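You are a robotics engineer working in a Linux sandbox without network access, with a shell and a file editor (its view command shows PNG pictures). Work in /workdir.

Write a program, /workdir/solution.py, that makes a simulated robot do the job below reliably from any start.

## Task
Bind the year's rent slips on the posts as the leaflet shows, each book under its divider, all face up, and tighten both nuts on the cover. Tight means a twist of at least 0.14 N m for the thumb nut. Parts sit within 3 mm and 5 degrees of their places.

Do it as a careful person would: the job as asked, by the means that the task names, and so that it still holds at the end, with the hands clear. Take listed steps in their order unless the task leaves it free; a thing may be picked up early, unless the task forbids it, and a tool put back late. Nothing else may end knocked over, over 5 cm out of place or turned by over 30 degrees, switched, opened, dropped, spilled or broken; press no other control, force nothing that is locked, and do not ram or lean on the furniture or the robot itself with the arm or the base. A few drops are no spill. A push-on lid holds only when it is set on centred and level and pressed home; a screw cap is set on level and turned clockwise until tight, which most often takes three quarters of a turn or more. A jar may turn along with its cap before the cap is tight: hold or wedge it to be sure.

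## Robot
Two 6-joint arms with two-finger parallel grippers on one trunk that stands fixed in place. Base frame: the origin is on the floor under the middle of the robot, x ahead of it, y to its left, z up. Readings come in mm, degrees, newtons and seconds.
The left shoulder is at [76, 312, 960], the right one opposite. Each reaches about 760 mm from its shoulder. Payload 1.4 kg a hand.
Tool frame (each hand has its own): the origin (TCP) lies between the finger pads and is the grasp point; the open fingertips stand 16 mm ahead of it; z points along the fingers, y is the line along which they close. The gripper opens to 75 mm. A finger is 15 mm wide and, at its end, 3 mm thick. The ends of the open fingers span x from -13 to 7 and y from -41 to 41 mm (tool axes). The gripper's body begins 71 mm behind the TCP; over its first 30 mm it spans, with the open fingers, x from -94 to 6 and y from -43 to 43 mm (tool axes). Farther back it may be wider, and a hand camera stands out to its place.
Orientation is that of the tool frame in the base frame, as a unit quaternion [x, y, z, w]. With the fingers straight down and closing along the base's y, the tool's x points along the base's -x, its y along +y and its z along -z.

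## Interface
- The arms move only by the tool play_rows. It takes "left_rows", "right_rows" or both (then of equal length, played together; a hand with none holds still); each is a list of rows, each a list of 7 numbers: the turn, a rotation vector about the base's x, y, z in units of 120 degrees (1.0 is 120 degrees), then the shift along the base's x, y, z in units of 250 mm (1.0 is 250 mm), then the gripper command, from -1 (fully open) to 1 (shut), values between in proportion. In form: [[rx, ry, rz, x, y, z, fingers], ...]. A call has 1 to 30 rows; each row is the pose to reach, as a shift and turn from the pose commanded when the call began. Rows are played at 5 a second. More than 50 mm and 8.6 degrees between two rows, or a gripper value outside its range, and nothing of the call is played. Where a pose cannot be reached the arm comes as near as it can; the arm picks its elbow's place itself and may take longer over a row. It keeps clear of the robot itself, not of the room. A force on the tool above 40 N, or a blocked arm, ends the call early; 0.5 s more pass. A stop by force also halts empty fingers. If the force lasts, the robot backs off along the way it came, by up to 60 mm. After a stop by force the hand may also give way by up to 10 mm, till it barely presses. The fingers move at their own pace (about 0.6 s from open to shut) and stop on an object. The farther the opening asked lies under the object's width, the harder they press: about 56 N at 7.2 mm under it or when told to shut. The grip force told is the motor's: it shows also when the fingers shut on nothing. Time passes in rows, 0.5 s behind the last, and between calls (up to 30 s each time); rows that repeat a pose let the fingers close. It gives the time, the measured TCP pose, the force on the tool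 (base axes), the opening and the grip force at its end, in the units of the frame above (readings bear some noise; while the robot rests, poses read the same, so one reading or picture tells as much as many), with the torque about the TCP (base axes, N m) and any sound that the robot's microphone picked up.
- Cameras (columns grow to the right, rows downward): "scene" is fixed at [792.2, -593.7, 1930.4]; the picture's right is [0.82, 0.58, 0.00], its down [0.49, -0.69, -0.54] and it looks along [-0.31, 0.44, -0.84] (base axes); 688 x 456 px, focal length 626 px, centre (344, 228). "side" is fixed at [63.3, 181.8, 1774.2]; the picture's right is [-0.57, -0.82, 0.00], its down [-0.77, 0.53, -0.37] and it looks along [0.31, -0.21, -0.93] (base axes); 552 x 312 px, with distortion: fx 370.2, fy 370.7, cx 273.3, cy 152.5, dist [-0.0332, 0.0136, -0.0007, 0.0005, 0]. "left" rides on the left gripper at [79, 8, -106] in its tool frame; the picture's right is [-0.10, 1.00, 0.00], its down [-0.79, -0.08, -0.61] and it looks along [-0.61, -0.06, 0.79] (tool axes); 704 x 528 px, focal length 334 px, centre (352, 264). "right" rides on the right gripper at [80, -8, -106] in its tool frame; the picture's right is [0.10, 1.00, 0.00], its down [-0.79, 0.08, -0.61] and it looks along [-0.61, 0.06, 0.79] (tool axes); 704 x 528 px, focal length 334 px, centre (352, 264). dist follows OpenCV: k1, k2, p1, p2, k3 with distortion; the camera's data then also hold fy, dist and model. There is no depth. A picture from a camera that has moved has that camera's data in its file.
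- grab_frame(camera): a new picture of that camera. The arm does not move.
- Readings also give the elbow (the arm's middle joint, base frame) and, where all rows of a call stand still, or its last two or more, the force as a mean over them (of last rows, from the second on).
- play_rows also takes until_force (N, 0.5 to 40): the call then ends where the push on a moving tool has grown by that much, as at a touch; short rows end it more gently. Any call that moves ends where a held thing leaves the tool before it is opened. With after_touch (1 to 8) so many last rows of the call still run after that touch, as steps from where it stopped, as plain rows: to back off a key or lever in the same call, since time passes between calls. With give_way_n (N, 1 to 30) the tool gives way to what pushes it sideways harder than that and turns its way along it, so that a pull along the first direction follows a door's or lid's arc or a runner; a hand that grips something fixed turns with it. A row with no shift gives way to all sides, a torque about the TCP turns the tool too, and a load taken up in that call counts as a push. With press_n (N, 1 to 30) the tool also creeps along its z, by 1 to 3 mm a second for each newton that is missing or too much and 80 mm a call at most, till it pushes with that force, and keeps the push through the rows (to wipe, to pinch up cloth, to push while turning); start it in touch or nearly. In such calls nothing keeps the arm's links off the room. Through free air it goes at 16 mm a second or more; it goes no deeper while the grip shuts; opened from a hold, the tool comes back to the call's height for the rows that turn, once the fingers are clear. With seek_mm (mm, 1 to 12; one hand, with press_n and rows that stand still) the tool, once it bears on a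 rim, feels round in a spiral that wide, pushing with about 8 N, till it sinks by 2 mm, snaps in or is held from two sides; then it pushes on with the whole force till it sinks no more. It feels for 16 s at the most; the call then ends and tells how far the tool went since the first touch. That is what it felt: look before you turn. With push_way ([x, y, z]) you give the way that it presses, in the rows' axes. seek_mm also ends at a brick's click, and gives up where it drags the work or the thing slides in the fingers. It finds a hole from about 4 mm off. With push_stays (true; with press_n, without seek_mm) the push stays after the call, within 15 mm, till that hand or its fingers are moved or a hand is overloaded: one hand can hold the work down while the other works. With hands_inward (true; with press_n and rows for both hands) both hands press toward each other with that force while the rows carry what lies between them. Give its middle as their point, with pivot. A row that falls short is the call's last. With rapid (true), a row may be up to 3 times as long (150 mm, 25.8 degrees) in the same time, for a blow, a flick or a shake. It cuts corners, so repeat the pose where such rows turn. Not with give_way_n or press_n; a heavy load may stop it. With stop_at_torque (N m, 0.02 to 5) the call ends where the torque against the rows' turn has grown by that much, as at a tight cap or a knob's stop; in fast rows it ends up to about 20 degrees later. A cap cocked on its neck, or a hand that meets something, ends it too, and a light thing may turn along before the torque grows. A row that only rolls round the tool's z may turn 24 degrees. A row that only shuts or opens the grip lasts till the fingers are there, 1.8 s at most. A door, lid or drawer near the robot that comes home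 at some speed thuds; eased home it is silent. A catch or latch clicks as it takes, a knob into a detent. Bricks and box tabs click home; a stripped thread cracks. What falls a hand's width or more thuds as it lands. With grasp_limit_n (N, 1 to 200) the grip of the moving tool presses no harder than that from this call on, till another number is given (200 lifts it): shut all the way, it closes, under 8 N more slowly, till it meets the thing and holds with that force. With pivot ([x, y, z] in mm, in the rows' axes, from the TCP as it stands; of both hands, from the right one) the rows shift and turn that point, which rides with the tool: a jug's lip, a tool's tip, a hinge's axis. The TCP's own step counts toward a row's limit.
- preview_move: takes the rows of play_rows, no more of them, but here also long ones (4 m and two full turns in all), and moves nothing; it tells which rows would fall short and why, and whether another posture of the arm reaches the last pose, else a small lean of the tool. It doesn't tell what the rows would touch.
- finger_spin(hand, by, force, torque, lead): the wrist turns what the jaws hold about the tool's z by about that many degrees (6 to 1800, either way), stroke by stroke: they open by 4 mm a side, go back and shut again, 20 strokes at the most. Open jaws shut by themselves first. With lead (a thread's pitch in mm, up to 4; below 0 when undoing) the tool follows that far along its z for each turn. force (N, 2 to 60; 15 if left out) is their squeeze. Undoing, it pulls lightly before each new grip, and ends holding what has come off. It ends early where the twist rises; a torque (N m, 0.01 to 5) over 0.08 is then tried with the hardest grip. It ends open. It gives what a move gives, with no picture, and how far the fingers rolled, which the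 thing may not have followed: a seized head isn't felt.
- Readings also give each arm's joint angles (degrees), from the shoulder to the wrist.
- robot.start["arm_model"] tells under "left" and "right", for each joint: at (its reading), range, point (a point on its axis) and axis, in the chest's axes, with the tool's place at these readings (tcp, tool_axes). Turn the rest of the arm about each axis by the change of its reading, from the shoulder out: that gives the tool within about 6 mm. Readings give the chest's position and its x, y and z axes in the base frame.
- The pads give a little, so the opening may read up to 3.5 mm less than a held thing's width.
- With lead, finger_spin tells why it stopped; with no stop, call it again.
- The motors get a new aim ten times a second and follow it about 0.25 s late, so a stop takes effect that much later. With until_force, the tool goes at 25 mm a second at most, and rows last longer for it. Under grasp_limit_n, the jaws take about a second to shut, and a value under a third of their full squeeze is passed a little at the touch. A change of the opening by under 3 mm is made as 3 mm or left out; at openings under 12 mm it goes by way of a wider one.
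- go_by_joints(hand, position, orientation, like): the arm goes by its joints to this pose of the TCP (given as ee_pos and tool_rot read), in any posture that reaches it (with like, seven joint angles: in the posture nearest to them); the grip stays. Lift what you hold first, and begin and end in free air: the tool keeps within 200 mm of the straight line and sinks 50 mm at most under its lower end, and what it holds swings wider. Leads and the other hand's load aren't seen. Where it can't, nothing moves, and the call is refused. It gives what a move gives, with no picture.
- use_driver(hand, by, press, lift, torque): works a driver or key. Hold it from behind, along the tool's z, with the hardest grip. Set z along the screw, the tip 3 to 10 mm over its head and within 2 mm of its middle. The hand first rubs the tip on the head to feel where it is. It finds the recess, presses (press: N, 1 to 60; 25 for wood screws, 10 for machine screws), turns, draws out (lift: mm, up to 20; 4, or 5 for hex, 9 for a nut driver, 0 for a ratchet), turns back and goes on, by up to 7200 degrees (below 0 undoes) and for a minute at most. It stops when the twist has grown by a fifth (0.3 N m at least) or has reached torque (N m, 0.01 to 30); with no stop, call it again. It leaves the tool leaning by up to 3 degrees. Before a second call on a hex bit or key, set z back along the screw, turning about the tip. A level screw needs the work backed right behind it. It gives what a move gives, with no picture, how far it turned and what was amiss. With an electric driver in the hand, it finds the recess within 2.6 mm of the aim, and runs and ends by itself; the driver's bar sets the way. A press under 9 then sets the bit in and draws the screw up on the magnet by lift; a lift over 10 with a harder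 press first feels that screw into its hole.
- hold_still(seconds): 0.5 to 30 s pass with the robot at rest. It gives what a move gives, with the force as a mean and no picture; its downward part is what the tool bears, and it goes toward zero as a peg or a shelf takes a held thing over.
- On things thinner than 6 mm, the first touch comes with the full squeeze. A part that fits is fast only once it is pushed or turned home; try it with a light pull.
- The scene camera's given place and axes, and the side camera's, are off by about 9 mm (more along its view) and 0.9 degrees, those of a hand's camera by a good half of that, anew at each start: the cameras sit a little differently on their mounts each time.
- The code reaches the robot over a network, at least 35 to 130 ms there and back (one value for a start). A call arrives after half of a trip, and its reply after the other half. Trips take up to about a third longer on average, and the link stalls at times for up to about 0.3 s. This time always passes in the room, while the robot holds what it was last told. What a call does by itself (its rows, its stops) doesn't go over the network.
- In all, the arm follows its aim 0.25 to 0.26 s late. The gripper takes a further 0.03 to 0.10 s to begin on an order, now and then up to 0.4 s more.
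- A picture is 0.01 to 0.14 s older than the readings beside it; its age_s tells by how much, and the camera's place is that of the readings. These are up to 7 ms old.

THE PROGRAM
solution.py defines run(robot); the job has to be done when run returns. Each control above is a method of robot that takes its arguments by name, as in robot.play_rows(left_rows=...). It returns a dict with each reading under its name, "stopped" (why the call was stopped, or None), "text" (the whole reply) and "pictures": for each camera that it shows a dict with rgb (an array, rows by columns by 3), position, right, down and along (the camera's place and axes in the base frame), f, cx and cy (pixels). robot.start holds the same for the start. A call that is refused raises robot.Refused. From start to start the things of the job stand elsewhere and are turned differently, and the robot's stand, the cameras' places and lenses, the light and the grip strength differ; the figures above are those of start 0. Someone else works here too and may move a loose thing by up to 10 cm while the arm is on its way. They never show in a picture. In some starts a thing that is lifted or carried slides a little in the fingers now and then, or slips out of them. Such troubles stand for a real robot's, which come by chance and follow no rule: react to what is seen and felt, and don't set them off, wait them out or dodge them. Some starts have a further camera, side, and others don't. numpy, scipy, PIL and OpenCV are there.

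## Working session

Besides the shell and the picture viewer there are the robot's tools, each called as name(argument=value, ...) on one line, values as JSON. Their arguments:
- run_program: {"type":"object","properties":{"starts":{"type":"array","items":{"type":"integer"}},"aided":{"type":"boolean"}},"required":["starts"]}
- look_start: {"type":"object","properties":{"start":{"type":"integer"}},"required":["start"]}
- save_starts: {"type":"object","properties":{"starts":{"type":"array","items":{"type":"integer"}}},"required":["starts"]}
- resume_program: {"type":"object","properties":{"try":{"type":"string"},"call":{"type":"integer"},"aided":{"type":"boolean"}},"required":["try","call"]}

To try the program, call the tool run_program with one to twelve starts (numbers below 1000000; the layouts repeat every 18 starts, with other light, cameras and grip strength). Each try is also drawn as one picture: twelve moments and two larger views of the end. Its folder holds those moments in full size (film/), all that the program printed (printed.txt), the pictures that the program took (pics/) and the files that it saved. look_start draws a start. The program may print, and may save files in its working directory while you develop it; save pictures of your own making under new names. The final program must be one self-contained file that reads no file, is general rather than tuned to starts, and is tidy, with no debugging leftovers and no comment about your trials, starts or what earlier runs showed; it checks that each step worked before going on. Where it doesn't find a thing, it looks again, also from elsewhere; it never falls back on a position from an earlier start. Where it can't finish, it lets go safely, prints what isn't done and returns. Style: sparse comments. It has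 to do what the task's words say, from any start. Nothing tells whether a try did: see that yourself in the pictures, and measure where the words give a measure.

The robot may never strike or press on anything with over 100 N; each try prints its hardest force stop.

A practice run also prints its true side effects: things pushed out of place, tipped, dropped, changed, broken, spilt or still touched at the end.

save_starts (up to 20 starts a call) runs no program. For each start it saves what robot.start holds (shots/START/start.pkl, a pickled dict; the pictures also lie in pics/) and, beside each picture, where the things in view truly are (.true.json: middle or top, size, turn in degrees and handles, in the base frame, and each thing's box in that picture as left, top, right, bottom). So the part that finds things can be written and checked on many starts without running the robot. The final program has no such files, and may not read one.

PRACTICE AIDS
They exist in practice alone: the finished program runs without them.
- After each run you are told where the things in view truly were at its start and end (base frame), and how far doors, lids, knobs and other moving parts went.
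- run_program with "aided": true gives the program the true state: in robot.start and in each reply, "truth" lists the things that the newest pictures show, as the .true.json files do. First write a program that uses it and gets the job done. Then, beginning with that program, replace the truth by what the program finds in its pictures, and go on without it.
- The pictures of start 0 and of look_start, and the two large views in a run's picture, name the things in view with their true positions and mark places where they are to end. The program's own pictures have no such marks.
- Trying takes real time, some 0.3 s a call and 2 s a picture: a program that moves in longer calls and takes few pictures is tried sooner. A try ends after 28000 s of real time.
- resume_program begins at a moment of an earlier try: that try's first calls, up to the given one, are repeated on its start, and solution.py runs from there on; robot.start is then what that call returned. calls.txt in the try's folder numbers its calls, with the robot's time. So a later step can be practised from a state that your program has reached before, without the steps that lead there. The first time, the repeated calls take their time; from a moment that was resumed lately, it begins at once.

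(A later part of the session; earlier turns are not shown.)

```bash
cd /workdir && cat dev/parts.py dev/job.py dev/dbg.py dev/t34.py dev/ld.py
```

```text
from vis import *

TABLE_Z, BOARD_Z, RAISE, BASE_THICK, POST_HEIGHT = 730., 745., 8., 6., 59.
HALF = np.array([27., 63.])
HOLES = np.array([[16., -40, 0], [16., 40, 0]])
THICK = {'book': 8., 'divider': 3., 'cover': 5.}
COLOURS = ('yellow', 'green', 'blue', 'red')
LABELS = {'book': (-22.3, 4.3, -56., 56.), 'cover': (-19.3, 3.3, -35., 35.)}


def grid(x0, x1, y0, y1, step=6.):
    xs, ys = (np.linspace(a, b, max(2, int((b - a) / step) + 1)) for a, b in ((x0, x1), (y0, y1)))
    return np.array([(x, y, 0) for x in xs for y in ys])


def block(x, y, a, b, low, high):
    return (x - a, y - b, low), (x + a, y + b, high)


def fence(x, y):
    return np.concatenate([e.P for e in Edges.box(None, -x, x, -y, y, step=8.)])


def cutout(shade, x0, x1, y0, y1):
    return [Edges(shade, e.P, e.T, -e.N) for e in Edges.box(shade, x0, x1, y0, y1, z=.35)]


class Plate(Thing):
    """A book, a divider or the cover; its frame lies in the middle of its top, the holes toward +x."""
    width, opening, squeeze = 54., 68., 35.
    leeway = np.array([5., 4.])
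    askew, level = np.array([1., 1., .7, .7, .7, .4]), FLAT
    attitudes = [rotvec(rot(slant) @ rz(turn)) for turn in (0, 180)
                 for slant in ((0, 0, 0), (40, 0, 0), (-40, 0, 0), (0, 25, 0), (0, -25, 0))]

    def __init__(self, kind, shade):
        self.kind, self.shade, self.thick, self.pressed = kind, shade, THICK[kind], 0
        x, y = HALF
        edges = Edges.box(shade, -x, x, -y, y, self.thick)
        face = grid(3 - x, x - 3, 3 - y, y - 3)
        looks = [('wood', fence(x + 12, y + 16), .25), (shade, fence(x + 6, y + 6), -.15)]
        if kind == 'divider':
            a, end = -x + x / 2 * COLOURS.index(shade), edges[0]
            beside = (end.P[:, 0] < a - 1.5) | (end.P[:, 0] > a + x / 2 + 1.5)
            edges[0] = Edges(shade, end.P[beside], end.T[beside], end.N[beside], self.thick)
            edges.append(Edges.line(shade, (a, -y - 10), (a + x / 2, -y - 10), self.thick))
            looks += [(shade, face, .85), ('paper', face, -.3), (shade, grid(a + 4, a + 10, -y - 7, -y - 3), .05)]
        else:
            x0, x1, y0, y1 = LABELS[kind]
            label = grid(x0 + 2, x1 - 2, y0 + 2, y1 - 2)
            rest = face[(face[:, 0] > x1 + 2) | (np.abs(face[:, 1]) > y1 + 4)]
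            looks += [(shade, rest, .55), ('paper', label, .35), (shade, label, -.2)]
            edges += cutout(shade, *LABELS[kind])
        if kind == 'book':
            for i in (0, 2, 3):
                edges[i].drop = np.full(len(edges[i].P), .7)
        ends = (-y - 10 * (kind == 'divider'), y)
        self.corners = np.array([(a, b, c) for a in (-x, x) for b in ends for c in (0, -self.thick)])
        self.middle = -self.thick / 2 * UP
        body = Body(edges, [block(0, 0, x, y, -self.thick, 0)], looks)
        super().__init__(kind if kind == 'cover' else f'{shade} {kind}', body)

    def likeness(self, view, cam, pose):
        """How well the holes suit a pose, against the one turned halfway round."""
        holes, across = (view.at(view.mask(self.shade), view.pixel(cam.inv(pose(P)))).mean() for P in (HOLES, -HOLES))
        return 1 + .1 * (across - holes) * (self.kind == 'divider')


class Disc(Body):
    """A nut's look from any side: its outline, and the end of its bore that faces the eye."""

    def outline(self, eye):
        rays = unit(self.P - eye)
        across = np.linalg.svd(rays.mean(0)[None])[2][1:]
        P = self.P[cv2.convexHull(np.float32(100 * rays @ across.T), returnPoints=False).ravel()]
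        steep = unit(eye)[2]
        radius, z = (3.1, 0) if steep > 0 else (3.6, -Nut.thick)
        bore = Edges.ring('bore', radius, 16 * (abs(steep) > .35), z)
        return Edges(np.array(['brass'] * len(P) + ['bore'] * len(bore.P)), np.r_[P, bore.P],
                     np.r_[unit(np.roll(P, 1, 0) - np.roll(P, -1, 0)), bore.T], np.r_[unit(P - Nut.middle), bore.N])


class Nut(Thing):
    """A thumb nut: a knurled disc on a collar; its frame lies in the middle of its top."""
    thick, disc = 12., 9.
    middle = -disc / 2 * UP
    width, opening, squeeze = 21.6, 36., 25.
    leeway = np.array([2.5, 4.])
    askew = np.array([1., 1., .7, 1.5, 1.5, 1.5])
    level = np.array([1., 1., 0, 0, 0, 0])
    attitudes = [(0, 0, 0), (180, 0, 0)] + [rz(a) @ [tilt, 0, 0] for tilt in (45, 90, 135) for a in range(0, 360, 45)]

    def __init__(self):
        r = self.width / 2
        rings = [Edges.ring('brass', radius, 48, z) for radius, z in ((r, 0), (r + .02, -3), (r + .02, -6), (r, -9))]
        rings.append(Edges.ring('brass', 7.4, 24, -self.thick))
        face = np.concatenate([Edges.ring(None, radius, 12).P for radius in (6, 8.5)])
        looks = [('brass', face, 1.), ('brass', Edges.ring(None, 20, 24).P, -1.)]
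        body = Disc(rings, [block(0, 0, 10, 10, -self.thick, 0)], looks)
        self.corners, self.tight = body.P[::4], False
        super().__init__('nut', body, ways=self.level)

    def likeness(self, view, cam, pose):
        """How well the face that shows suits a pose: the top is plain, the other side has the collar's step."""
        steep = unit(pose.inv(cam.p))[2]
        if abs(steep) < .35:
            return .9
        spokes = np.stack([Edges.ring(None, r, 24, -self.disc * (steep < 0)).P for r in np.linspace(5.4, 9, 9)], 1)
        shine = view.at(view.img, view.pixel(cam.inv(pose(spokes))))[..., :2].mean(2)
        stepped = np.clip((np.median(np.ptp(shine, axis=1) / (shine.mean(1) + 20)) - .06) / .08, 0, 1)
        return 1 - .6 * (stepped if steep > 0 else 1 - stepped)


def binder_body():
    """The base with its posts, and the cleats that hold it."""
    edges = Edges.box('dark', -29, 29, -65, 65, BASE_THICK - .6) + cutout('dark', 8.7, 23, -55, 55)
    boxes = [block(0, 0, 29, 65, -BASE_THICK, 0)] + [block(x, y, 2.5, 2.5, 0, POST_HEIGHT) for x, y, _ in HOLES]
    cleats = [(x, y, 5.9, 9.9) for x in (-35.4, 35.4) for y in (-45, 45)] + [(0, y, 11.9, 5.9) for y in (-71.4, 71.4)]
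    for x, y, a, b in cleats:
        outward = [x, y * (x == 0), 0]
        edges += [e for e in Edges.box('rib', x - a, x + a, y - b, y + b, 5, -1, 2.5) if e.N[0] @ outward >= 0]
        boxes.append(block(x, y, a, b, -BASE_THICK, -1))
    looks = [('dark', grid(-26, 5, -62, 62), .65), ('paper', grid(-20, 0, -30, 30), -.5),
             ('wood', fence(50, 86), .25), ('wood', grid(-26, 26, -62, 62), -.4), ('wood', fence(35, 71), .1)]
    return Body(edges, boxes, looks)


def board_body():
    """The board with its end rails and pegs."""
    depth = BOARD_Z - TABLE_Z
    edges = [Edges.line('wood', (160 * s, -320 * s), (160 * s, 320 * s), depth, step=6) for s in (1, -1)]
    boxes = [block(0, 0, 158.5, 330, -depth, -.3)] + [block(0, y, 160, 4, 0, 8) for y in (-326, 326)]
    return Body(edges, boxes + [block(110, y, 2, 2, 0, 7) for y in (-45, -85)])


def rest_body():
    """The two ribs that a plate lies on."""
    return Body([e for y in (-53, 53) for e in Edges.box('rib', -23, 23, y - 4, y + 4, RAISE - 1.1, -.75)],
                [block(0, y, 22, 3, -RAISE, -.3) for y in (-53, 53)],
                [('rib', np.concatenate([grid(-20, 20, y - 2, y + 2) for y in (-53, 53)]) - 3 * UP, .5)])


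class Plan:
    """A picture laid flat on a level plane."""
    CORNER, STEP, SIZE = np.array([120., -620.]), 3., (230, 400)

    def __init__(self, view, cam, z):
        i, j = np.indices(self.SIZE)
        Q = cam.inv(np.dstack([self.CORNER[0] + self.STEP * i, self.CORNER[1] + self.STEP * j, z + 0 * i]))
        self.view, self.z = view, z
        self.uv = np.where(Q[..., 2:] > 20, view.pixel(Q), -9.)

    def mask(self, shade):
        return self.view.at(self.view.mask(shade) * (1 - self.view.hidden), self.uv)

    def best(self, body, yaws, board=None):
        """The pose at which a body's looks match best, short of the leaflet, and how well (about 1 at best)."""
        masks = {shade: self.mask(shade) for shade, _, _ in body.looks}
        rows = None if board is None else int((board.p[0] + 175 - self.CORNER[0]) / self.STEP)
        top, half = (-np.inf, None), 36
        for yaw in yaws:
            kernels = {shade: np.zeros((2 * half + 1,) * 2, np.float32) for shade in masks}
            for shade, P, weight in body.looks:
                i, j, _ = (P @ rz(yaw).T / self.STEP + half).round().astype(int).T
                np.add.at(kernels[shade], (i, j), weight / len(P))
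            score = sum(cv2.filter2D(masks[s], -1, kernels[s], borderType=cv2.BORDER_CONSTANT) for s in masks)
            score = cv2.GaussianBlur(score, (0, 0), .8)[:rows]
            if score.max() > top[0]:
                spot = self.CORNER + self.STEP * np.array(np.unravel_index(score.argmax(), score.shape))
                top = float(score.max()), Pose([*spot, self.z], rz(yaw))
        return top
from nuts import *


def free_hands(desk):
    """Lays down what a hand still holds, and takes the hand up."""
    hand = desk.working
    if hand is None:
        return
    load = hand.load
    if load is not None and hand.gap > load.width - 12:
        if load in desk.plates:
            spots = plate_spots(desk, load)
        else:
            spots = [resting(load, s, (hand.pose @ hand.held).R) for s in nut_spots(desk, load)]
        spot = min(spots, key=lambda s: strain(hand, s @ hand.held.inv) + norm(s.p - hand.pose.p) / 100, default=None)
        if spot is not None:
            try:
                return put_down(desk, hand, spot)
            except Mishap:
                pass
    if hand.load is not None:
        hand.load.pose = None
        hand.release()
    elif hand.opening == 0:
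        hand.grip(min(hand.gap + 15, OPEN))
    hand.rise(CLEAR + 10)


def persist(desk, step, *args):
    """Repeats a step until it reports success."""
    for _ in range(20):
        try:
            if step(desk, *args):
                trace('save', desk)
                return
        except (Mishap, desk.robot.Refused) as mishap:
            print(f'Trying again: {mishap}.')
            log('MISHAP', mishap)
            free_hands(desk)
    raise Unfinished('a step kept failing')


def fasten(desk, nut, hole):
    """One attempt to get a nut tight on a post, or a step nearer to it."""
    if nut.pose is None or norm((nut.pose.p - desk.binder.pose(hole))[:2]) > 3:
        if not set_nut(desk, nut, hole):
            return False
    tighten(desk, nut)
    return True


def run(robot):
    robot = trace('robot', robot)
    desk = Desk(robot)
    desk = trace('desk', desk)
    try:
        desk.survey()
        for plate in desk.plates:
            persist(desk, stack_plate, plate)
        # the second nut presses the stack together, so both are gone over twice
        for nut, hole in 2 * list(zip(desk.nuts, HOLES)):
            persist(desk, fasten, nut, hole)
    except (Unfinished, robot.Refused) as why:
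        left = [f'stacking the {plate.name}' for plate in desk.plates if plate not in desk.stack]
        left += [f'tightening the {side} nut' for side, nut in zip(('right', 'left'), desk.nuts) if not nut.tight]
        print(f'Stopped: {why}. Not done: {", ".join(left) or "the last check of the nuts"}.')
        free_hands(desk)
    if desk.working is not None:
        desk.park(desk.working)
import pickle,sys,io,glob,re
np.set_printoptions(precision=1,suppress=True,linewidth=200,sign=' ')
CALLS=[0]; SEEN={}; RESUME=None; TRUTH=[None]
def pr(p): return '%s%s'%(p.p,rotvec(p.R))
class Proxy:
    def __init__(self,robot):
        self._r=robot; self.start=robot.start; self.Refused=robot.Refused
        if RESUME: self.start=pickle.load(open('/workdir/shots/%s/start.pkl'%glob.glob('/workdir/runs/%s*'%RESUME[0])[0].split('start')[-1],'rb'))
    def __getattr__(self,n):
        f=getattr(self._r,n)
        def g(**k):
            CALLS[0]+=1; r=f(**k); SEEN['t']=r.get('time',SEEN.get('t'))
            if r.get('stopped'): log('STOP',r['stopped'][:60])
            if r.get('truth'): TRUTH[0]=r['truth']
            t=r['text']; i=t.find('sound')
            if i>=0: log('SOUND',t[i:i+60].split('\n')[0])
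            x=[l for l in t.split('\n') if l.strip() and not re.match(r'(stops so far|time|left_|right_|chest|camera|age_s|(left|right) joints allow)',l)]
            if x and n!='grab_frame': log('TEXT',' '.join(x)[:260])
            return r
        return g
class _P(pickle.Pickler):
    def persistent_id(self,o):
        if isinstance(o,Proxy): return 'robot'
        if isinstance(o,(View,Fit)): return 'none'
        if isinstance(o,type) and globals().get(o.__name__) is o and o.__module__==__name__: return 'class:'+o.__name__
def save(obj,name):
    with open(name+'.pkl','wb') as f: _P(f).dump((CALLS[0],obj))
def restore(robot,run,name):
    class U(pickle.Unpickler):
        def persistent_load(self,i): return robot if i=='robot' else None if i=='none' else globals()[i[6:]]
    CALLS[0],obj=U(open(glob.glob('/workdir/runs/%s*/%s.pkl'%(run,name))[0],'rb')).load()
    return obj
def trace(tag,x):
    if tag=='robot': SEEN['robot']=Proxy(x); return SEEN['robot']
    if tag=='desk' and RESUME:
        d=restore(SEEN['robot'],*RESUME)
        for new,old in zip([x,*x.hands],[d,*d.hands]):
            for k,v in vars(new).items(): vars(old).setdefault(k,v)
        for new,old in zip([x.binder,x.board,*x.plates,*x.nuts],[d.binder,d.board,*d.plates,*d.nuts]): old.body=new.body
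        for r in d.rests: r.body=rest_body()
        SEEN['done']=[n for n in d.nuts if n.pose is not None and n.pose.p[2]>790 and len(d.stack)==9 and 'at' in RESUME[1]]; return d
    if tag=='save': save(x,'at%03d'%CALLS[0]); log('SAVED t=%.0f'%SEEN.get('t',0))
    SEEN[tag]=x; return x
def snap(view,fits):
    im=np.clip(view.img,0,255).astype('u1')[...,::-1].copy()
    im[view.hidden>0]=(im[view.hidden>0]*.85+np.array([25,0,0])).astype('u1')
    for f in fits:
      if f is not None and len(f.points):
        for (u,v),g in zip(view.pixel(f.cam.inv(f.points)),f.good): cv2.circle(im,(int(u*8),int(v*8)),6,(255,255,0) if g else (255,0,255),-1,cv2.LINE_AA,3)
    cv2.imwrite('d%03d.jpg'%CALLS[0],im)
_observe=Desk.observe
def observe(self,hand,*a,**k):
    SEEN['inhand']=None
    r=_observe(self,hand,*a,**k); f,g=SEEN['fit'],SEEN['inhand']; snap(hand.view,(f,g)); save(self,'state%03d'%CALLS[0])
    log('  see n=%d sh=%.2f err=%s'%(f.count,f.share,str(hand.error)+('' if r else ' FAIL')),'' if g is None else 'held %.2f %s'%(g.share,pr(hand.held)))
    return r
Desk.observe=observe
def log(*a):
    with open('log.txt','a') as f: print(CALLS[0],*['%.2f'%x if isinstance(x,float) else '(%d %.2f)'%x if isinstance(x,tuple) else x for x in a],file=f)
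_persist=persist
def persist(desk,step,thing,*a):
    if thing in desk.stack: return
    if thing in SEEN.get('done',[]): SEEN['done'].remove(thing); return
    return _persist(desk,step,thing,*a)
_survey=Desk.survey
Desk.survey=lambda self: self.binder.pose is None and _survey(self)
Nut.tight=False; Plate.pressed=0
from ld import *
def book(shade,drop,lab=55.6,half=63.):
    x,y=27,half
    edges=Edges.box(shade,-x,x,-y,y,8.)
    for i in (0,2,3): edges[i].drop=0*edges[i].drop+drop
    edges+=cutout(shade,-22.3,4.3,-lab,lab)
    return Body(edges,[block(0,0,x,y,-8,0)])
for run in ('032_start8','032_start17'):
  last=None
  for s,p in shots(run):
    d=state(s); h=d.working
    if h is None or h.load is None or getattr(h.load,'kind','')!='book' or h.pose.p[2]<805 or h.load.name==last: continue
    last=h.load.name
    class R:
        def grab_frame(self,camera): return {'pictures':{camera:load(p)}}
    h.robot=R(); v=h.look()
    print(run,s[-7:-4],h.load.name,'pitch %.0f'%np.degrees(np.arcsin(h.held.inv.R[2,0])))
    for drop in (0,.4,.8,1.2,1.6):
        t=Thing('l',book(h.load.shade,drop),h.pose@h.held)
        f=Fit(v,h.camera,[t],(3,3,3,5,5,3),reaches=(7,3,2,2))
        sg=Sight(v,f.cam,[t.body],[f.poses[t]]); spot,n,found=sg.search(f.cam,3); m=((v.pixel(f.cam.inv(sg.P))-spot)*n).sum(1)[found]
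        print('   ',drop,'%.2f rms %.2f'%(f.share,np.sqrt(np.mean(np.minimum(m**2,4)))),pr(t.pose.inv@f.poses[t]))
import sys; sys.path[:0]=['/workdir','/workdir/dev']
import importlib,glob,pickle,json,os
import solution as S
from solution import *
sys.path.insert(0,'/workdir')
def load(f):
    p=json.load(open(f[:-4]+'.json'));p['rgb']=cv2.imread(f)[...,::-1];return p
def state(f):
    class U(pickle.Unpickler):
        def persistent_load(self,i): return None if i in('robot','none') else getattr(S,i[6:])
    return U(open(f,'rb')).load()[1]
def shots(run):
    run=glob.glob('/workdir/runs/%s*'%run)[0]
    st=sorted(glob.glob(run+'/state*.pkl')); pics=[p for p in sorted(glob.glob(run+'/pics/*.png')) if not os.path.basename(p).startswith('000') and p[-8:] in('left.png','ight.png')]
    return list(zip(st,pics[-len(st):]))
def draw(view,fits,scale=1):
    im=np.clip(view.img,0,255).astype('u1')[...,::-1].copy()
    im=cv2.resize(im,None,fx=scale,fy=scale,interpolation=cv2.INTER_CUBIC)
    for f in fits:
      if f is not None and len(f.points):
        for (u,v),g in zip((view.pixel(f.cam.inv(f.points))+.5)*scale-.5,f.good): cv2.circle(im,(int(u*8),int(v*8)),8,(255,255,0) if g else (255,0,255),-1,cv2.LINE_AA,3)
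    return im
def flat(view,cam,pose,x0,x1,y0,y1,k=8):
    i,j=np.indices((int((x1-x0)*k),int((y1-y0)*k)))
    P=np.dstack([x1-(i+.5)/k,y1-(j+.5)/k,0*i]); return np.clip(view.at(view.img,view.pixel(cam.inv(pose(P)))),0,255).astype('u1')[...,::-1].copy()
np.set_printoptions(precision=2,suppress=True,linewidth=200,sign=' ')
```

```bash
cd /workdir && cat dev/nuts.py dev/geo.py dev/kin.py dev/sum.py dev/dm.py dev/ed.py
```

```text
from plates import *

TIGHT = .36
SLIDES_ON = 4.5


def nut_grasp(pose, yaw, pitch, depth=3.5):
    """The tool's pose with the fingertips past the middle of a nut's disc; slanting ones hold it near their low corner."""
    ahead = np.interp(pitch, (-35, -15, 10, 30), (3.5, 0, 0, -4.5))
    return tips_at(pose(Nut.middle) + rz(yaw) @ [ahead, 0, -depth], facing(yaw, pitch))


def stroke(hand, top, pitch):
    """The first and last yaw of the longest clockwise turn that a hand can make round a nut."""
    best, run = [], []
    for yaw in hand.heading(top.p) + np.arange(120, -121, -6):
        pose = nut_grasp(top, yaw, pitch)
        fits = hand.slack(pose) > 7 and hand.slack(pose.shifted(12 * UP)) > 5
        run = run + [yaw] if fits else []
        best = max(best, run, key=len)
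    return (best[0], best[-1]) if best else (0., 0.)


def turner(desk, top):
    """The hand and pitch that turn a nut at this place best."""
    def worth(option):
        first, last = stroke(option[0], top, option[1])
        return min(first - last, 200) - 2.5 * abs(option[1] + 15) + 10 * (option[0] is desk.working)
    return max(((hand, pitch) for hand in desk.hands for pitch in range(-15, -36, -5)), key=worth)


def resting(nut, point, R):
    """The pose of a nut that is turned by R and touches a level surface, its middle over a point of it."""
    return Pose(point - np.r_[(R @ nut.middle)[:2], (nut.corners @ R[2]).min()], R)


def settled(desk, nut, tilt):
    """Where on its line of sight a nut lies if it is tilted like that."""
    eye, middle = desk.working.camera.p, nut.pose(nut.middle)
    floor = BOARD_Z if (np.abs(desk.board.pose.inv(middle)[:2]) < [160, 330]).all() else TABLE_Z
    R = rz(bearing(nut.pose.R[:, 2])) @ rot([0, tilt, 0])
    height = resting(nut, floor * UP, R)(nut.middle)[2]
    if middle[2] < height + 5 or not desk.blocked(np.array([[*middle[:2], floor + 1]]), nut):
        middle = eye + (middle - eye) * (height - eye[2]) / (middle[2] - eye[2])
    return Pose(middle - R @ nut.middle, R)


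def find_nut(desk, nut):
    """Looks at a nut from close by; with nothing to lean on, it lies flat or stands on its rim."""
    desk.locate(nut)
    tilt = nut.pose.tilt
    corners = settled(desk, nut, tilt)(nut.corners)
    around = grid(-14, 14, -14, 14) + [*corners[:, :2].mean(0), corners[:, 2].min() + 3]
    if abs(tilt - 90) > 80 or not desk.blocked(around, nut):
        tilt = 90 * round(tilt / 90)
    nut.pose, nut.ways = settled(desk, nut, tilt), FLAT if tilt % 180 else nut.level


def nut_spots(desk, nut):
    """Free points on the half of the board that is nearer to the robot."""
    spots = desk.board.pose([(x, y, 0) for x in (-108, -54, 0) for y in (157, -157, 79, -79, 235, -235)])
    return [s for s in spots if not desk.blocked(s + grid(-24, 24, -24, 24) + UP, nut)]


def nut_takes(desk, nut, hand, pitch):
    """The costs, yaws and poses of the tool with which a hand can take a nut at a pitch."""
    axis = nut.pose.R[:, 2]
    depth = np.interp(axis[2], (-1, 0, 1), (3.5, 9.8, 6.5))
    if abs(axis[2]) > .99:
        tries = [(yaw, 0) for yaw in range(-180, 180, 10)]
    else:
        tries = [(bearing(axis) + turn, aside) for turn in (0, 180, -15, 15, 165, 195) for aside in (0, 5.5, -5.5)]
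    for yaw, aside in tries:
        pose = nut_grasp(nut.pose, yaw, pitch, depth).shifted(rz(bearing(axis)) @ [aside, 0, 0])
        cost = 1.5 * strain(hand, pose, pose.shifted(25 * UP)) + 40 * abs(axis @ pose.R[:, 1]) + 2 * abs(aside)
        lift = lift_to_clear(desk, nut, pose, depth - 2) if cost < np.inf else None
        if lift is not None:
            pose = pose.shifted(lift * UP)
            tight = sum(lift_to_clear(desk, nut, pose.shifted([x, y, 0]), 0) is None for x in (-4, 4) for y in (-4, 4))
            yield cost + 6 * tight + 25 * lift / depth, yaw, pose


def plan_nut(desk, nut, entry):
    """The cost, hand and grasp that take an upright nut to a post, and the nut's pose there."""
    best = np.inf, None, None, None
    for hand in desk.hands:
        for pitch in sorted(range(-40, 11, 5), key=lambda p: abs(p + 12)):
            end, end_yaw = min((7 * strain(hand, pose, pose.shifted(25 * UP)) + abs(turn) / 13, hand.heading(entry.p) + turn)
                               for turn in range(-90, 91, 15) for pose in [nut_grasp(entry, hand.heading(entry.p) + turn, pitch)])
            effort = end + .6 * abs(pitch + 12) + 1.5 * max(-25 - pitch, 0) + 5 * (hand is not desk.working)
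            for cost, yaw, pose in nut_takes(desk, nut, hand, pitch) if effort < best[0] else ():
                cost += effort + abs(wrap(yaw - end_yaw)) / 30
                if cost < best[0]:
                    best = cost, hand, nut.pose.inv @ pose, Pose(entry.p, rz(end_yaw - yaw) @ nut.pose.R)
    return best


def tumble_cost(tilt):
    """A nut that is let go at a tilt falls upright, or comes to stand on its rim, or stays on its head."""
    return .3 * tilt if tilt < 50 else 100 + 3 * abs(tilt - 90) if tilt < 110 else 220 + .5 * (180 - tilt)


def nut_drop(desk, nut, hand, pitch):
    """The cost, the point and the tool's orientation with which a hand best lets a nut go at a pitch."""
    options = []
    for spot in nut_spots(desk, nut):
        for yaw in range(-120, 121, 30) if norm(spot - nut.pose.p) > 30 else ():
            pose = tips_at(spot + 3 * UP, facing(yaw, pitch))
            cost = 3 * strain(hand, pose, pose.shifted(25 * UP)) + abs(yaw) / 10 + norm(spot - desk.binder.pose.p) / 20
            options.append((cost, spot, pose))
    for cost, spot, pose in sorted(options, key=lambda o: o[0]):
        if cost < np.inf and lift_to_clear(desk, nut, pose.shifted(-2 * UP), 0) is not None:
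            return cost, spot, pose.R
    return np.inf, None, None


def shift_nut(desk, nut):
    """Moves a nut to a handy place, and on the way tips it as far toward upright as the wrist allows."""
    best, pitches = (np.inf,), range(-50, 31, 8)
    for hand in desk.hands:
        takes = [(cost + .1 * abs(pitch) + 1.5 * max(-10 - pitch, 0), pose) for pitch in pitches[3:]
                 for cost, _, pose in nut_takes(desk, nut, hand, pitch)]
        for pitch in pitches if takes else ():
            tool = facing(0, pitch)
            cost, pose = min(((cost + tumble_cost(angle(tool @ pose.R.T @ nut.pose.R[:, 2], UP)), pose)
                              for cost, pose in takes), key=lambda t: t[0])
            if cost < best[0]:
                drop, spot, R = nut_drop(desk, nut, hand, pitch)
                best = min(best, (cost + drop + .1 * abs(pitch + 10), hand, pose, spot, R), key=lambda b: b[0])
    if best[0] == np.inf:
        raise Mishap('no grasp on a nut was found')
    _, hand, pose, spot, R = best
    log('shift', best[0], hand.name, pr(pose), spot, angle(R @ pose.R.T @ nut.pose.R[:, 2], UP))
    if pick(desk, hand, nut, nut.pose.inv @ pose):
        put_down(desk, hand, resting(nut, spot, R @ hand.held.R))


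def set_nut(desk, nut, hole):
    """One attempt to get a nut on a post, or a step nearer to it."""
    find_nut(desk, nut)
    entry = entry_pose(desk, nut) @ Pose(hole)
    cost, hand, grasp, goal = plan_nut(desk, nut, entry) if nut.pose.tilt < 1 else [np.inf] * 4
    if cost > 100:
        shift_nut(desk, nut)
        return False
    log('nut', cost, hand.name, pr(grasp))
    if not pick(desk, hand, nut, grasp):
        return False
    way = Descent(desk, hand, goal, np.zeros((1, 3)))
    way.enter(2.5)
    hand.release()
    nut.pose, nut.give, nut.ways = entry.shifted(-SLIDES_ON * UP), 1., np.array([.1, .1, .3, 0, 0, 0])
    hand.glide(hand.pose.shifted(18 * UP), step=8)
    return True


class Wrench:
    """Turns a nut on its post, stroke by stroke."""

    def __init__(self, desk, nut):
        self.desk, self.nut = desk, nut
        self.hand, self.pitch = turner(desk, nut.pose)
        self.first, self.last = stroke(self.hand, nut.pose, self.pitch)
        self.yaw, self.trim = self.first - 24, np.zeros(3)
        log('wrench', self.hand.name, self.pitch, self.first, self.last)
        if self.first - self.last < 40:
            raise Unfinished('a post is out of reach')
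        arrived = desk.working is self.hand and norm(self.hand.pose.p - nut.pose.p) < 40
        desk.use(self.hand)
        self.hand.opening = nut.opening
        self.hand.travel(self.pose(self.yaw, 14), nut.pose.p[2] + 18 if arrived else CLEAR + 10)
        desk.observe(self.hand)

    def pose(self, yaw, height=0.):
        return nut_grasp(self.nut.pose, yaw, self.pitch).shifted(self.trim + height * UP)

    @property
    def gap(self):
        """How far the nut still is from the cover."""
        return self.nut.pose.p[2] - self.nut.thick - self.desk.stack[-1].pose.p[2]

    def take(self):
        """Swings back with open fingers and grips the nut anew."""
        hand, nut = self.hand, self.nut
        for attempt in range(6):
            yaws = np.linspace(self.yaw, self.first - 8, int((self.first - self.yaw) / 20) + 2)
            poses = [self.pose(yaw, 9) for yaw in yaws] + [self.pose(self.first - 1.2 * h, h) for h in (5, 3, 1.5, 0)]
            hand.follow([hand.joints(p) for p in poses], rapid=True)
            before = hand.pose.p
            fit = self.desk.observe(hand, [nut])
            if fit and fit.support(nut)[1] < .4:
                nut.pose = None
                raise Mishap('a nut came off its post')
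            goal = nut_grasp(nut.pose, self.first, self.pitch)
            off = hand.pose.p - goal.p
            across = (off * [1, 1, 0]) @ goal.R[:, :2]
            log('take', across, off[2], self.gap, fit and fit.support(nut), self.trim)
            self.trim = np.clip(self.trim - .7 * (before - goal.p), -8, 8)
            self.yaw = self.first - 24
            if (np.abs(across) < [2.5, 2 + .3 * attempt]).all() and abs(off[2]) < 2.5:
                self.yaw, self.start = self.first, hand.pose.shifted(-across[1] * goal.R[:, 1])
                return
        raise Mishap('the fingers did not get round a nut')

    def turn(self, to, step, **options):
        """Turns on to a yaw; gives the twist that is then felt."""
        yaws = np.linspace(self.yaw, to, int((self.yaw - to) / step) + 2)[1:]
        poses = [self.start.turned([0, 0, yaw - self.first], self.nut.pose.p).shifted((yaw - self.first) / 360 * UP)
                 for yaw in yaws]
        self.hand.follow([self.hand.joints(p) for p in poses], **options)
        self.yaw = self.first + wrap((self.hand.pose @ self.start.inv).yaw + 150) - 150
        log('turn', self.yaw, self.hand.gap, self.hand.reply[self.hand.name + '_torque'], self.hand.reply[self.hand.name + '_wrist_force'])
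        return self.hand.reply[self.hand.name + '_torque'][2]

    def run_down(self):
        """One light stroke; tells whether it met resistance."""
        self.take()
        self.hand.grip(0, grasp_limit_n=26)
        self.turn(self.last, 12, rapid=True, stop_at_torque=.15)
        stopped = self.hand.reply['stopped']
        self.hand.grip(self.nut.opening)
        self.nut.pose = self.nut.pose.shifted(-min((self.first - self.yaw) / 360, max(self.gap, 0)) * UP)
        return bool(stopped)

    def snug(self):
        """Turns in small steps with a hard grip; tells whether the twist showed the nut to be tight."""
        self.take()
        self.hand.grip(0, grasp_limit_n=45)
        twists = [0.]
        while min(twists[-2:]) < TIGHT and self.yaw > max(self.last, self.first - 70) + 6 and self.hand.gap > 15:
            twists.append(self.turn(self.yaw - 6, 3))
        self.hand.grip(self.nut.opening)
        return min(twists[-2:]) >= TIGHT and self.gap < 1.5


def tighten(desk, nut):
    wrench = Wrench(desk, nut)
    for _ in range(int(8 * 360 / (wrench.first - wrench.last)) + 3):
        if wrench.run_down() and wrench.gap < 2 and wrench.snug():
            nut.tight = True
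            return wrench.hand.rise(CLEAR + 10)
    raise Mishap('a nut did not come tight')
import functools

import cv2
import numpy as np
from scipy.spatial.transform import Rotation as Rot

UP = np.array([0., 0., 1.])


def rot(v):
    return Rot.from_rotvec(np.asarray(v, float), degrees=True).as_matrix()


def rotvec(R):
    return Rot.from_matrix(R).as_rotvec(degrees=True)


def rz(a):
    return rot([0, 0, a])


def unit(v):
    return v / np.linalg.norm(v, axis=-1, keepdims=True)


def norm(v):
    return float(np.linalg.norm(v))


def wrap(a, period=360.):
    return (a + period / 2) % period - period / 2


def bearing(v):
    return float(np.degrees(np.arctan2(v[1], v[0])))


def angle(a, b):
    return float(np.degrees(np.arccos(np.clip(unit(a) @ unit(b), -1, 1))))


class Pose:
    """A rigid motion; millimetres and degrees throughout."""

    def __init__(self, p=(0, 0, 0), R=None):
        self.p = np.array(p, float)
        self.R = np.eye(3) if R is None else np.array(R, float)

    def __matmul__(self, o):
        return Pose(self.p + self.R @ o.p, self.R @ o.R)

    def __call__(self, pts):
        return np.asarray(pts, float) @ self.R.T + self.p

    @property
    def inv(self):
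        return Pose(-self.R.T @ self.p, self.R.T)

    @property
    def yaw(self):
        return float(np.degrees(np.arctan2(self.R[1, 0] - self.R[0, 1], self.R[0, 0] + self.R[1, 1])))

    @property
    def tilt(self):
        return angle(self.R[:, 2], UP)

    def shifted(self, d):
        return Pose(self.p + d, self.R)

    def turned(self, v, about=None):
        c = self.p if about is None else np.asarray(about, float)
        R = rot(v)
        return Pose(c + R @ (self.p - c), R @ self.R)

    def toward(self, o, s):
        return self.stepped(s * self.step_to(o))

    def step_to(self, o):
        return np.r_[o.p - self.p, rotvec(o.R @ self.R.T)]

    def stepped(self, step):
        return self.turned(step[3:]).shifted(step[:3])

    def gap(self, o):
        step = self.step_to(o)
        return norm(step[:3]), norm(step[3:])
from geo import *


BAR_FRONT, BAR_TOP = 168., 870.
BULK = np.array([(100, y, -110) for y in (-22, 22)] +
                [(x, y, z) for x in (-94, 6) for y in (-45, 45) for z in (-71, -120, -166)])


def bar_clearance(pose):
    """How far the hand's camera and the wrist stay from the robot's crossbar."""
    x, _, z = pose(BULK).T
    return np.maximum(x - BAR_FRONT, z - BAR_TOP).min()


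class Chain:
    """One arm's kinematics: a turning base, three parallel joints and a two-axis wrist."""

    def __init__(self, start, hand):
        model = start['arm_model'][hand]
        used = [0, 1, 3, 4, 5, 6]
        at = np.array(model['at'])[used]
        self.limits = np.array(model['range'])[used]
        points = np.array(model['point'])[used] + start['chest position']
        axes = unit(np.array(model['axis'])[used])
        tool = Pose(np.add(model['tcp'], start['chest position']),
                    Rot.from_matrix(np.transpose(model['tool_axes'])).as_matrix())
        for j in range(5, -1, -1):
            back = Pose().turned(-at[j] * axes[j], points[j])
            points[j + 1:], axes[j + 1:], tool = back(points[j + 1:]), axes[j + 1:] @ back.R.T, back @ tool
        self.axes = axes.round()
        self.side = -self.axes[0, 2]
        self.base = points[0]
        self.shoulder = np.array([points[1, 0] - self.base[0], points[1, 2]])
        self.upper, self.fore = (points[2] - points[1])[[0, 2]], (points[3] - points[2])[[0, 2]]
        self.link = points[4, 2] - points[3, 2]
        wrist = np.array([points[3, 0], self.base[1], points[4, 2]])
        points[4] = points[5] = wrist
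        points[1:4, 1] = self.base[1]
        self.points, self.zero = points, Pose(tool.p, tool.R.round())
        self.wrist = self.zero.inv(wrist)

    def forward(self, q):
        pose = self.zero
        for j in range(5, -1, -1):
            pose = pose.turned(q[j] * self.axes[j], self.points[j])
        return pose

    def inverse(self, pose):
        """Joint angles for a pose, and by how many millimetres the arm could reach farther."""
        w = pose(self.wrist) - [*self.base[:2], 0]
        heading = bearing(w)
        R = rz(-heading) @ pose.R
        slope = np.arctan2(R[0, 2], R[2, 2]) % (2 * np.pi)
        swing = np.degrees(np.arccos(np.clip(-self.side * R[1, 2], -1, 1)))
        d = np.array([np.hypot(w[0], w[1]), w[2]]) - self.shoulder - self.link * np.array([np.sin(slope), np.cos(slope)])
        a, b, c = norm(self.upper), norm(self.fore), norm(d)
        bend = np.arccos(np.clip((c * c - a * a - b * b) / (2 * a * b), -1, 1))
        lift = np.arctan2(*d) - np.arctan2(b * np.sin(bend), a + b * np.cos(bend)) - np.arctan2(*self.upper)
        elbow = bend - np.arctan2(*self.fore) + np.arctan2(*self.upper)
        rest = (rot([0, np.degrees(slope), 0]) @ rot(swing * self.axes[4])).T @ R @ self.zero.R.T
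        roll = np.degrees(np.arctan2(rest[0, 2], rest[0, 0]))
        return np.array([-self.side * heading, *np.degrees([lift, elbow, slope - lift - elbow]), swing, roll]), a + b - c


class Arm:
    """A chain whose joint readings and foot are a little off; by how much is learnt from one look per posture."""
    SPREAD = np.array([1., 1., 1., 2.5, 2.5, 2.5, 25., 25., 4.])
    NOISE = np.array([1.5, 1.5, 1.5, .3, .3, .3])

    def __init__(self, chain):
        self.chain, self.offsets, self.shift, self.looks = chain, np.zeros(6), np.zeros(3), []

    def forward(self, q):
        return self.chain.forward(q + self.offsets).shifted(self.shift)

    def inverse(self, pose):
        q, spare = self.chain.inverse(pose.shifted(-self.shift))
        return q - self.offsets, spare

    def slack(self, pose):
        """The least room left at a pose, in any joint or to the robot's crossbar; below zero it is out of reach."""
        q, spare = self.inverse(pose)
        room = np.minimum(q - self.chain.limits[:, 0], self.chain.limits[:, 1] - q)
        clear = bar_clearance(pose.shifted(-self.shift))
        return min(room.min(), spare - 6., clear, bar_clearance(self.chain.forward(q)) if 0 < clear < 30 else clear)

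    def learn(self, q, pose):
        expected = self.forward(q)
        J = np.column_stack([100 * expected.step_to(self.forward(q + .01 * e)) for e in np.eye(6)] + [np.eye(6, 3)])
        seen = expected.step_to(pose) + J @ np.r_[self.offsets, self.shift]
        self.looks = [look for look in self.looks if np.abs(look[0] - q).max() > 8]
        self.looks.append((q, J * self.SPREAD / self.NOISE[:, None], seen / self.NOISE))
        A, b = (np.concatenate([look[i] for look in self.looks]) for i in (1, 2))
        self.offsets, self.shift = np.split(self.SPREAD * np.linalg.solve(A.T @ A + np.eye(9), A.T @ b), [6])
import sys,glob,re
for pat in sys.argv[1:]:
  for run in sorted(glob.glob('/workdir/runs/%s*'%pat)):
    print('==',run.split('/')[-1]); line=''; z=0; d=0; pk=0
    def flush():
        global line,z,d,pk
        if line: print(line+(' | picks %d'%pk if pk>1 else '')+(' | looks %d downs %d'%(z,d) if z else ''))
        line='';z=d=pk=0
    try: L=open(run+'/log.txt').read().split('\n')
    except OSError: continue
    takes=0
    for l in L:
        w=l.split()
        if len(w)<2 or w[1]=='see': continue
        if re.match(r'\d+ (\w+ )?(book|divider|cover|nut|shift) [\d.]+ (left|right)',l): flush(); line=re.sub(r'\s+',' ',l)
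        elif w[1]=='z':
            if w[2]=='5': z+=1
            else: d+=1
        elif w[1]=='pick': pk+=1
        elif w[1]=='take': takes+=1
        elif w[1]=='SAVED': line+=' '+w[2]+(' takes %d'%takes if takes else ''); takes=0; flush()
        elif w[1]=='placed': line+=' high '+l[l.rindex('['):]
        elif w[1] in('over','turn','TEXT') or int(w[0])<12 or 'torque grew' in l: pass
        elif w[1]=='rub': line+='~'
        elif w[1]=='AIM': line+=' AIM'
        elif w[1]=='STOP' and 'orque' not in l and len(l)<12: line+=' S'
        else: line+=' {'+re.sub(r'\s+',' ',l)[:90]+'}'
    flush()
import sys,glob; sys.path.insert(0,'/workdir/dev')
from mont import mont
run=sorted(glob.glob('/workdir/runs/%s*'%sys.argv[1]))[0]
a=sys.argv+[None]*3
mont([f'{run}/d{int(n):03d}.jpg' for n in a[2].split(',')],'/workdir/pics/a.png',int(a[3] or 2),float(a[4] or 1),a[5] and [int(x) for x in a[5].split(',')])
def sub(f,a,b):
    s=open(f).read(); assert s.count(a)==1,(f,a,s.count(a)); open(f,'w').write(s.replace(a,b))
def between(f,a,b,new):
    s=open(f).read(); assert s.count(a)==1,(f,a,s.count(a)); i=s.index(a); j=s.index(b,i) if b else len(s); open(f,'w').write(s[:i]+new+s[j:])
```

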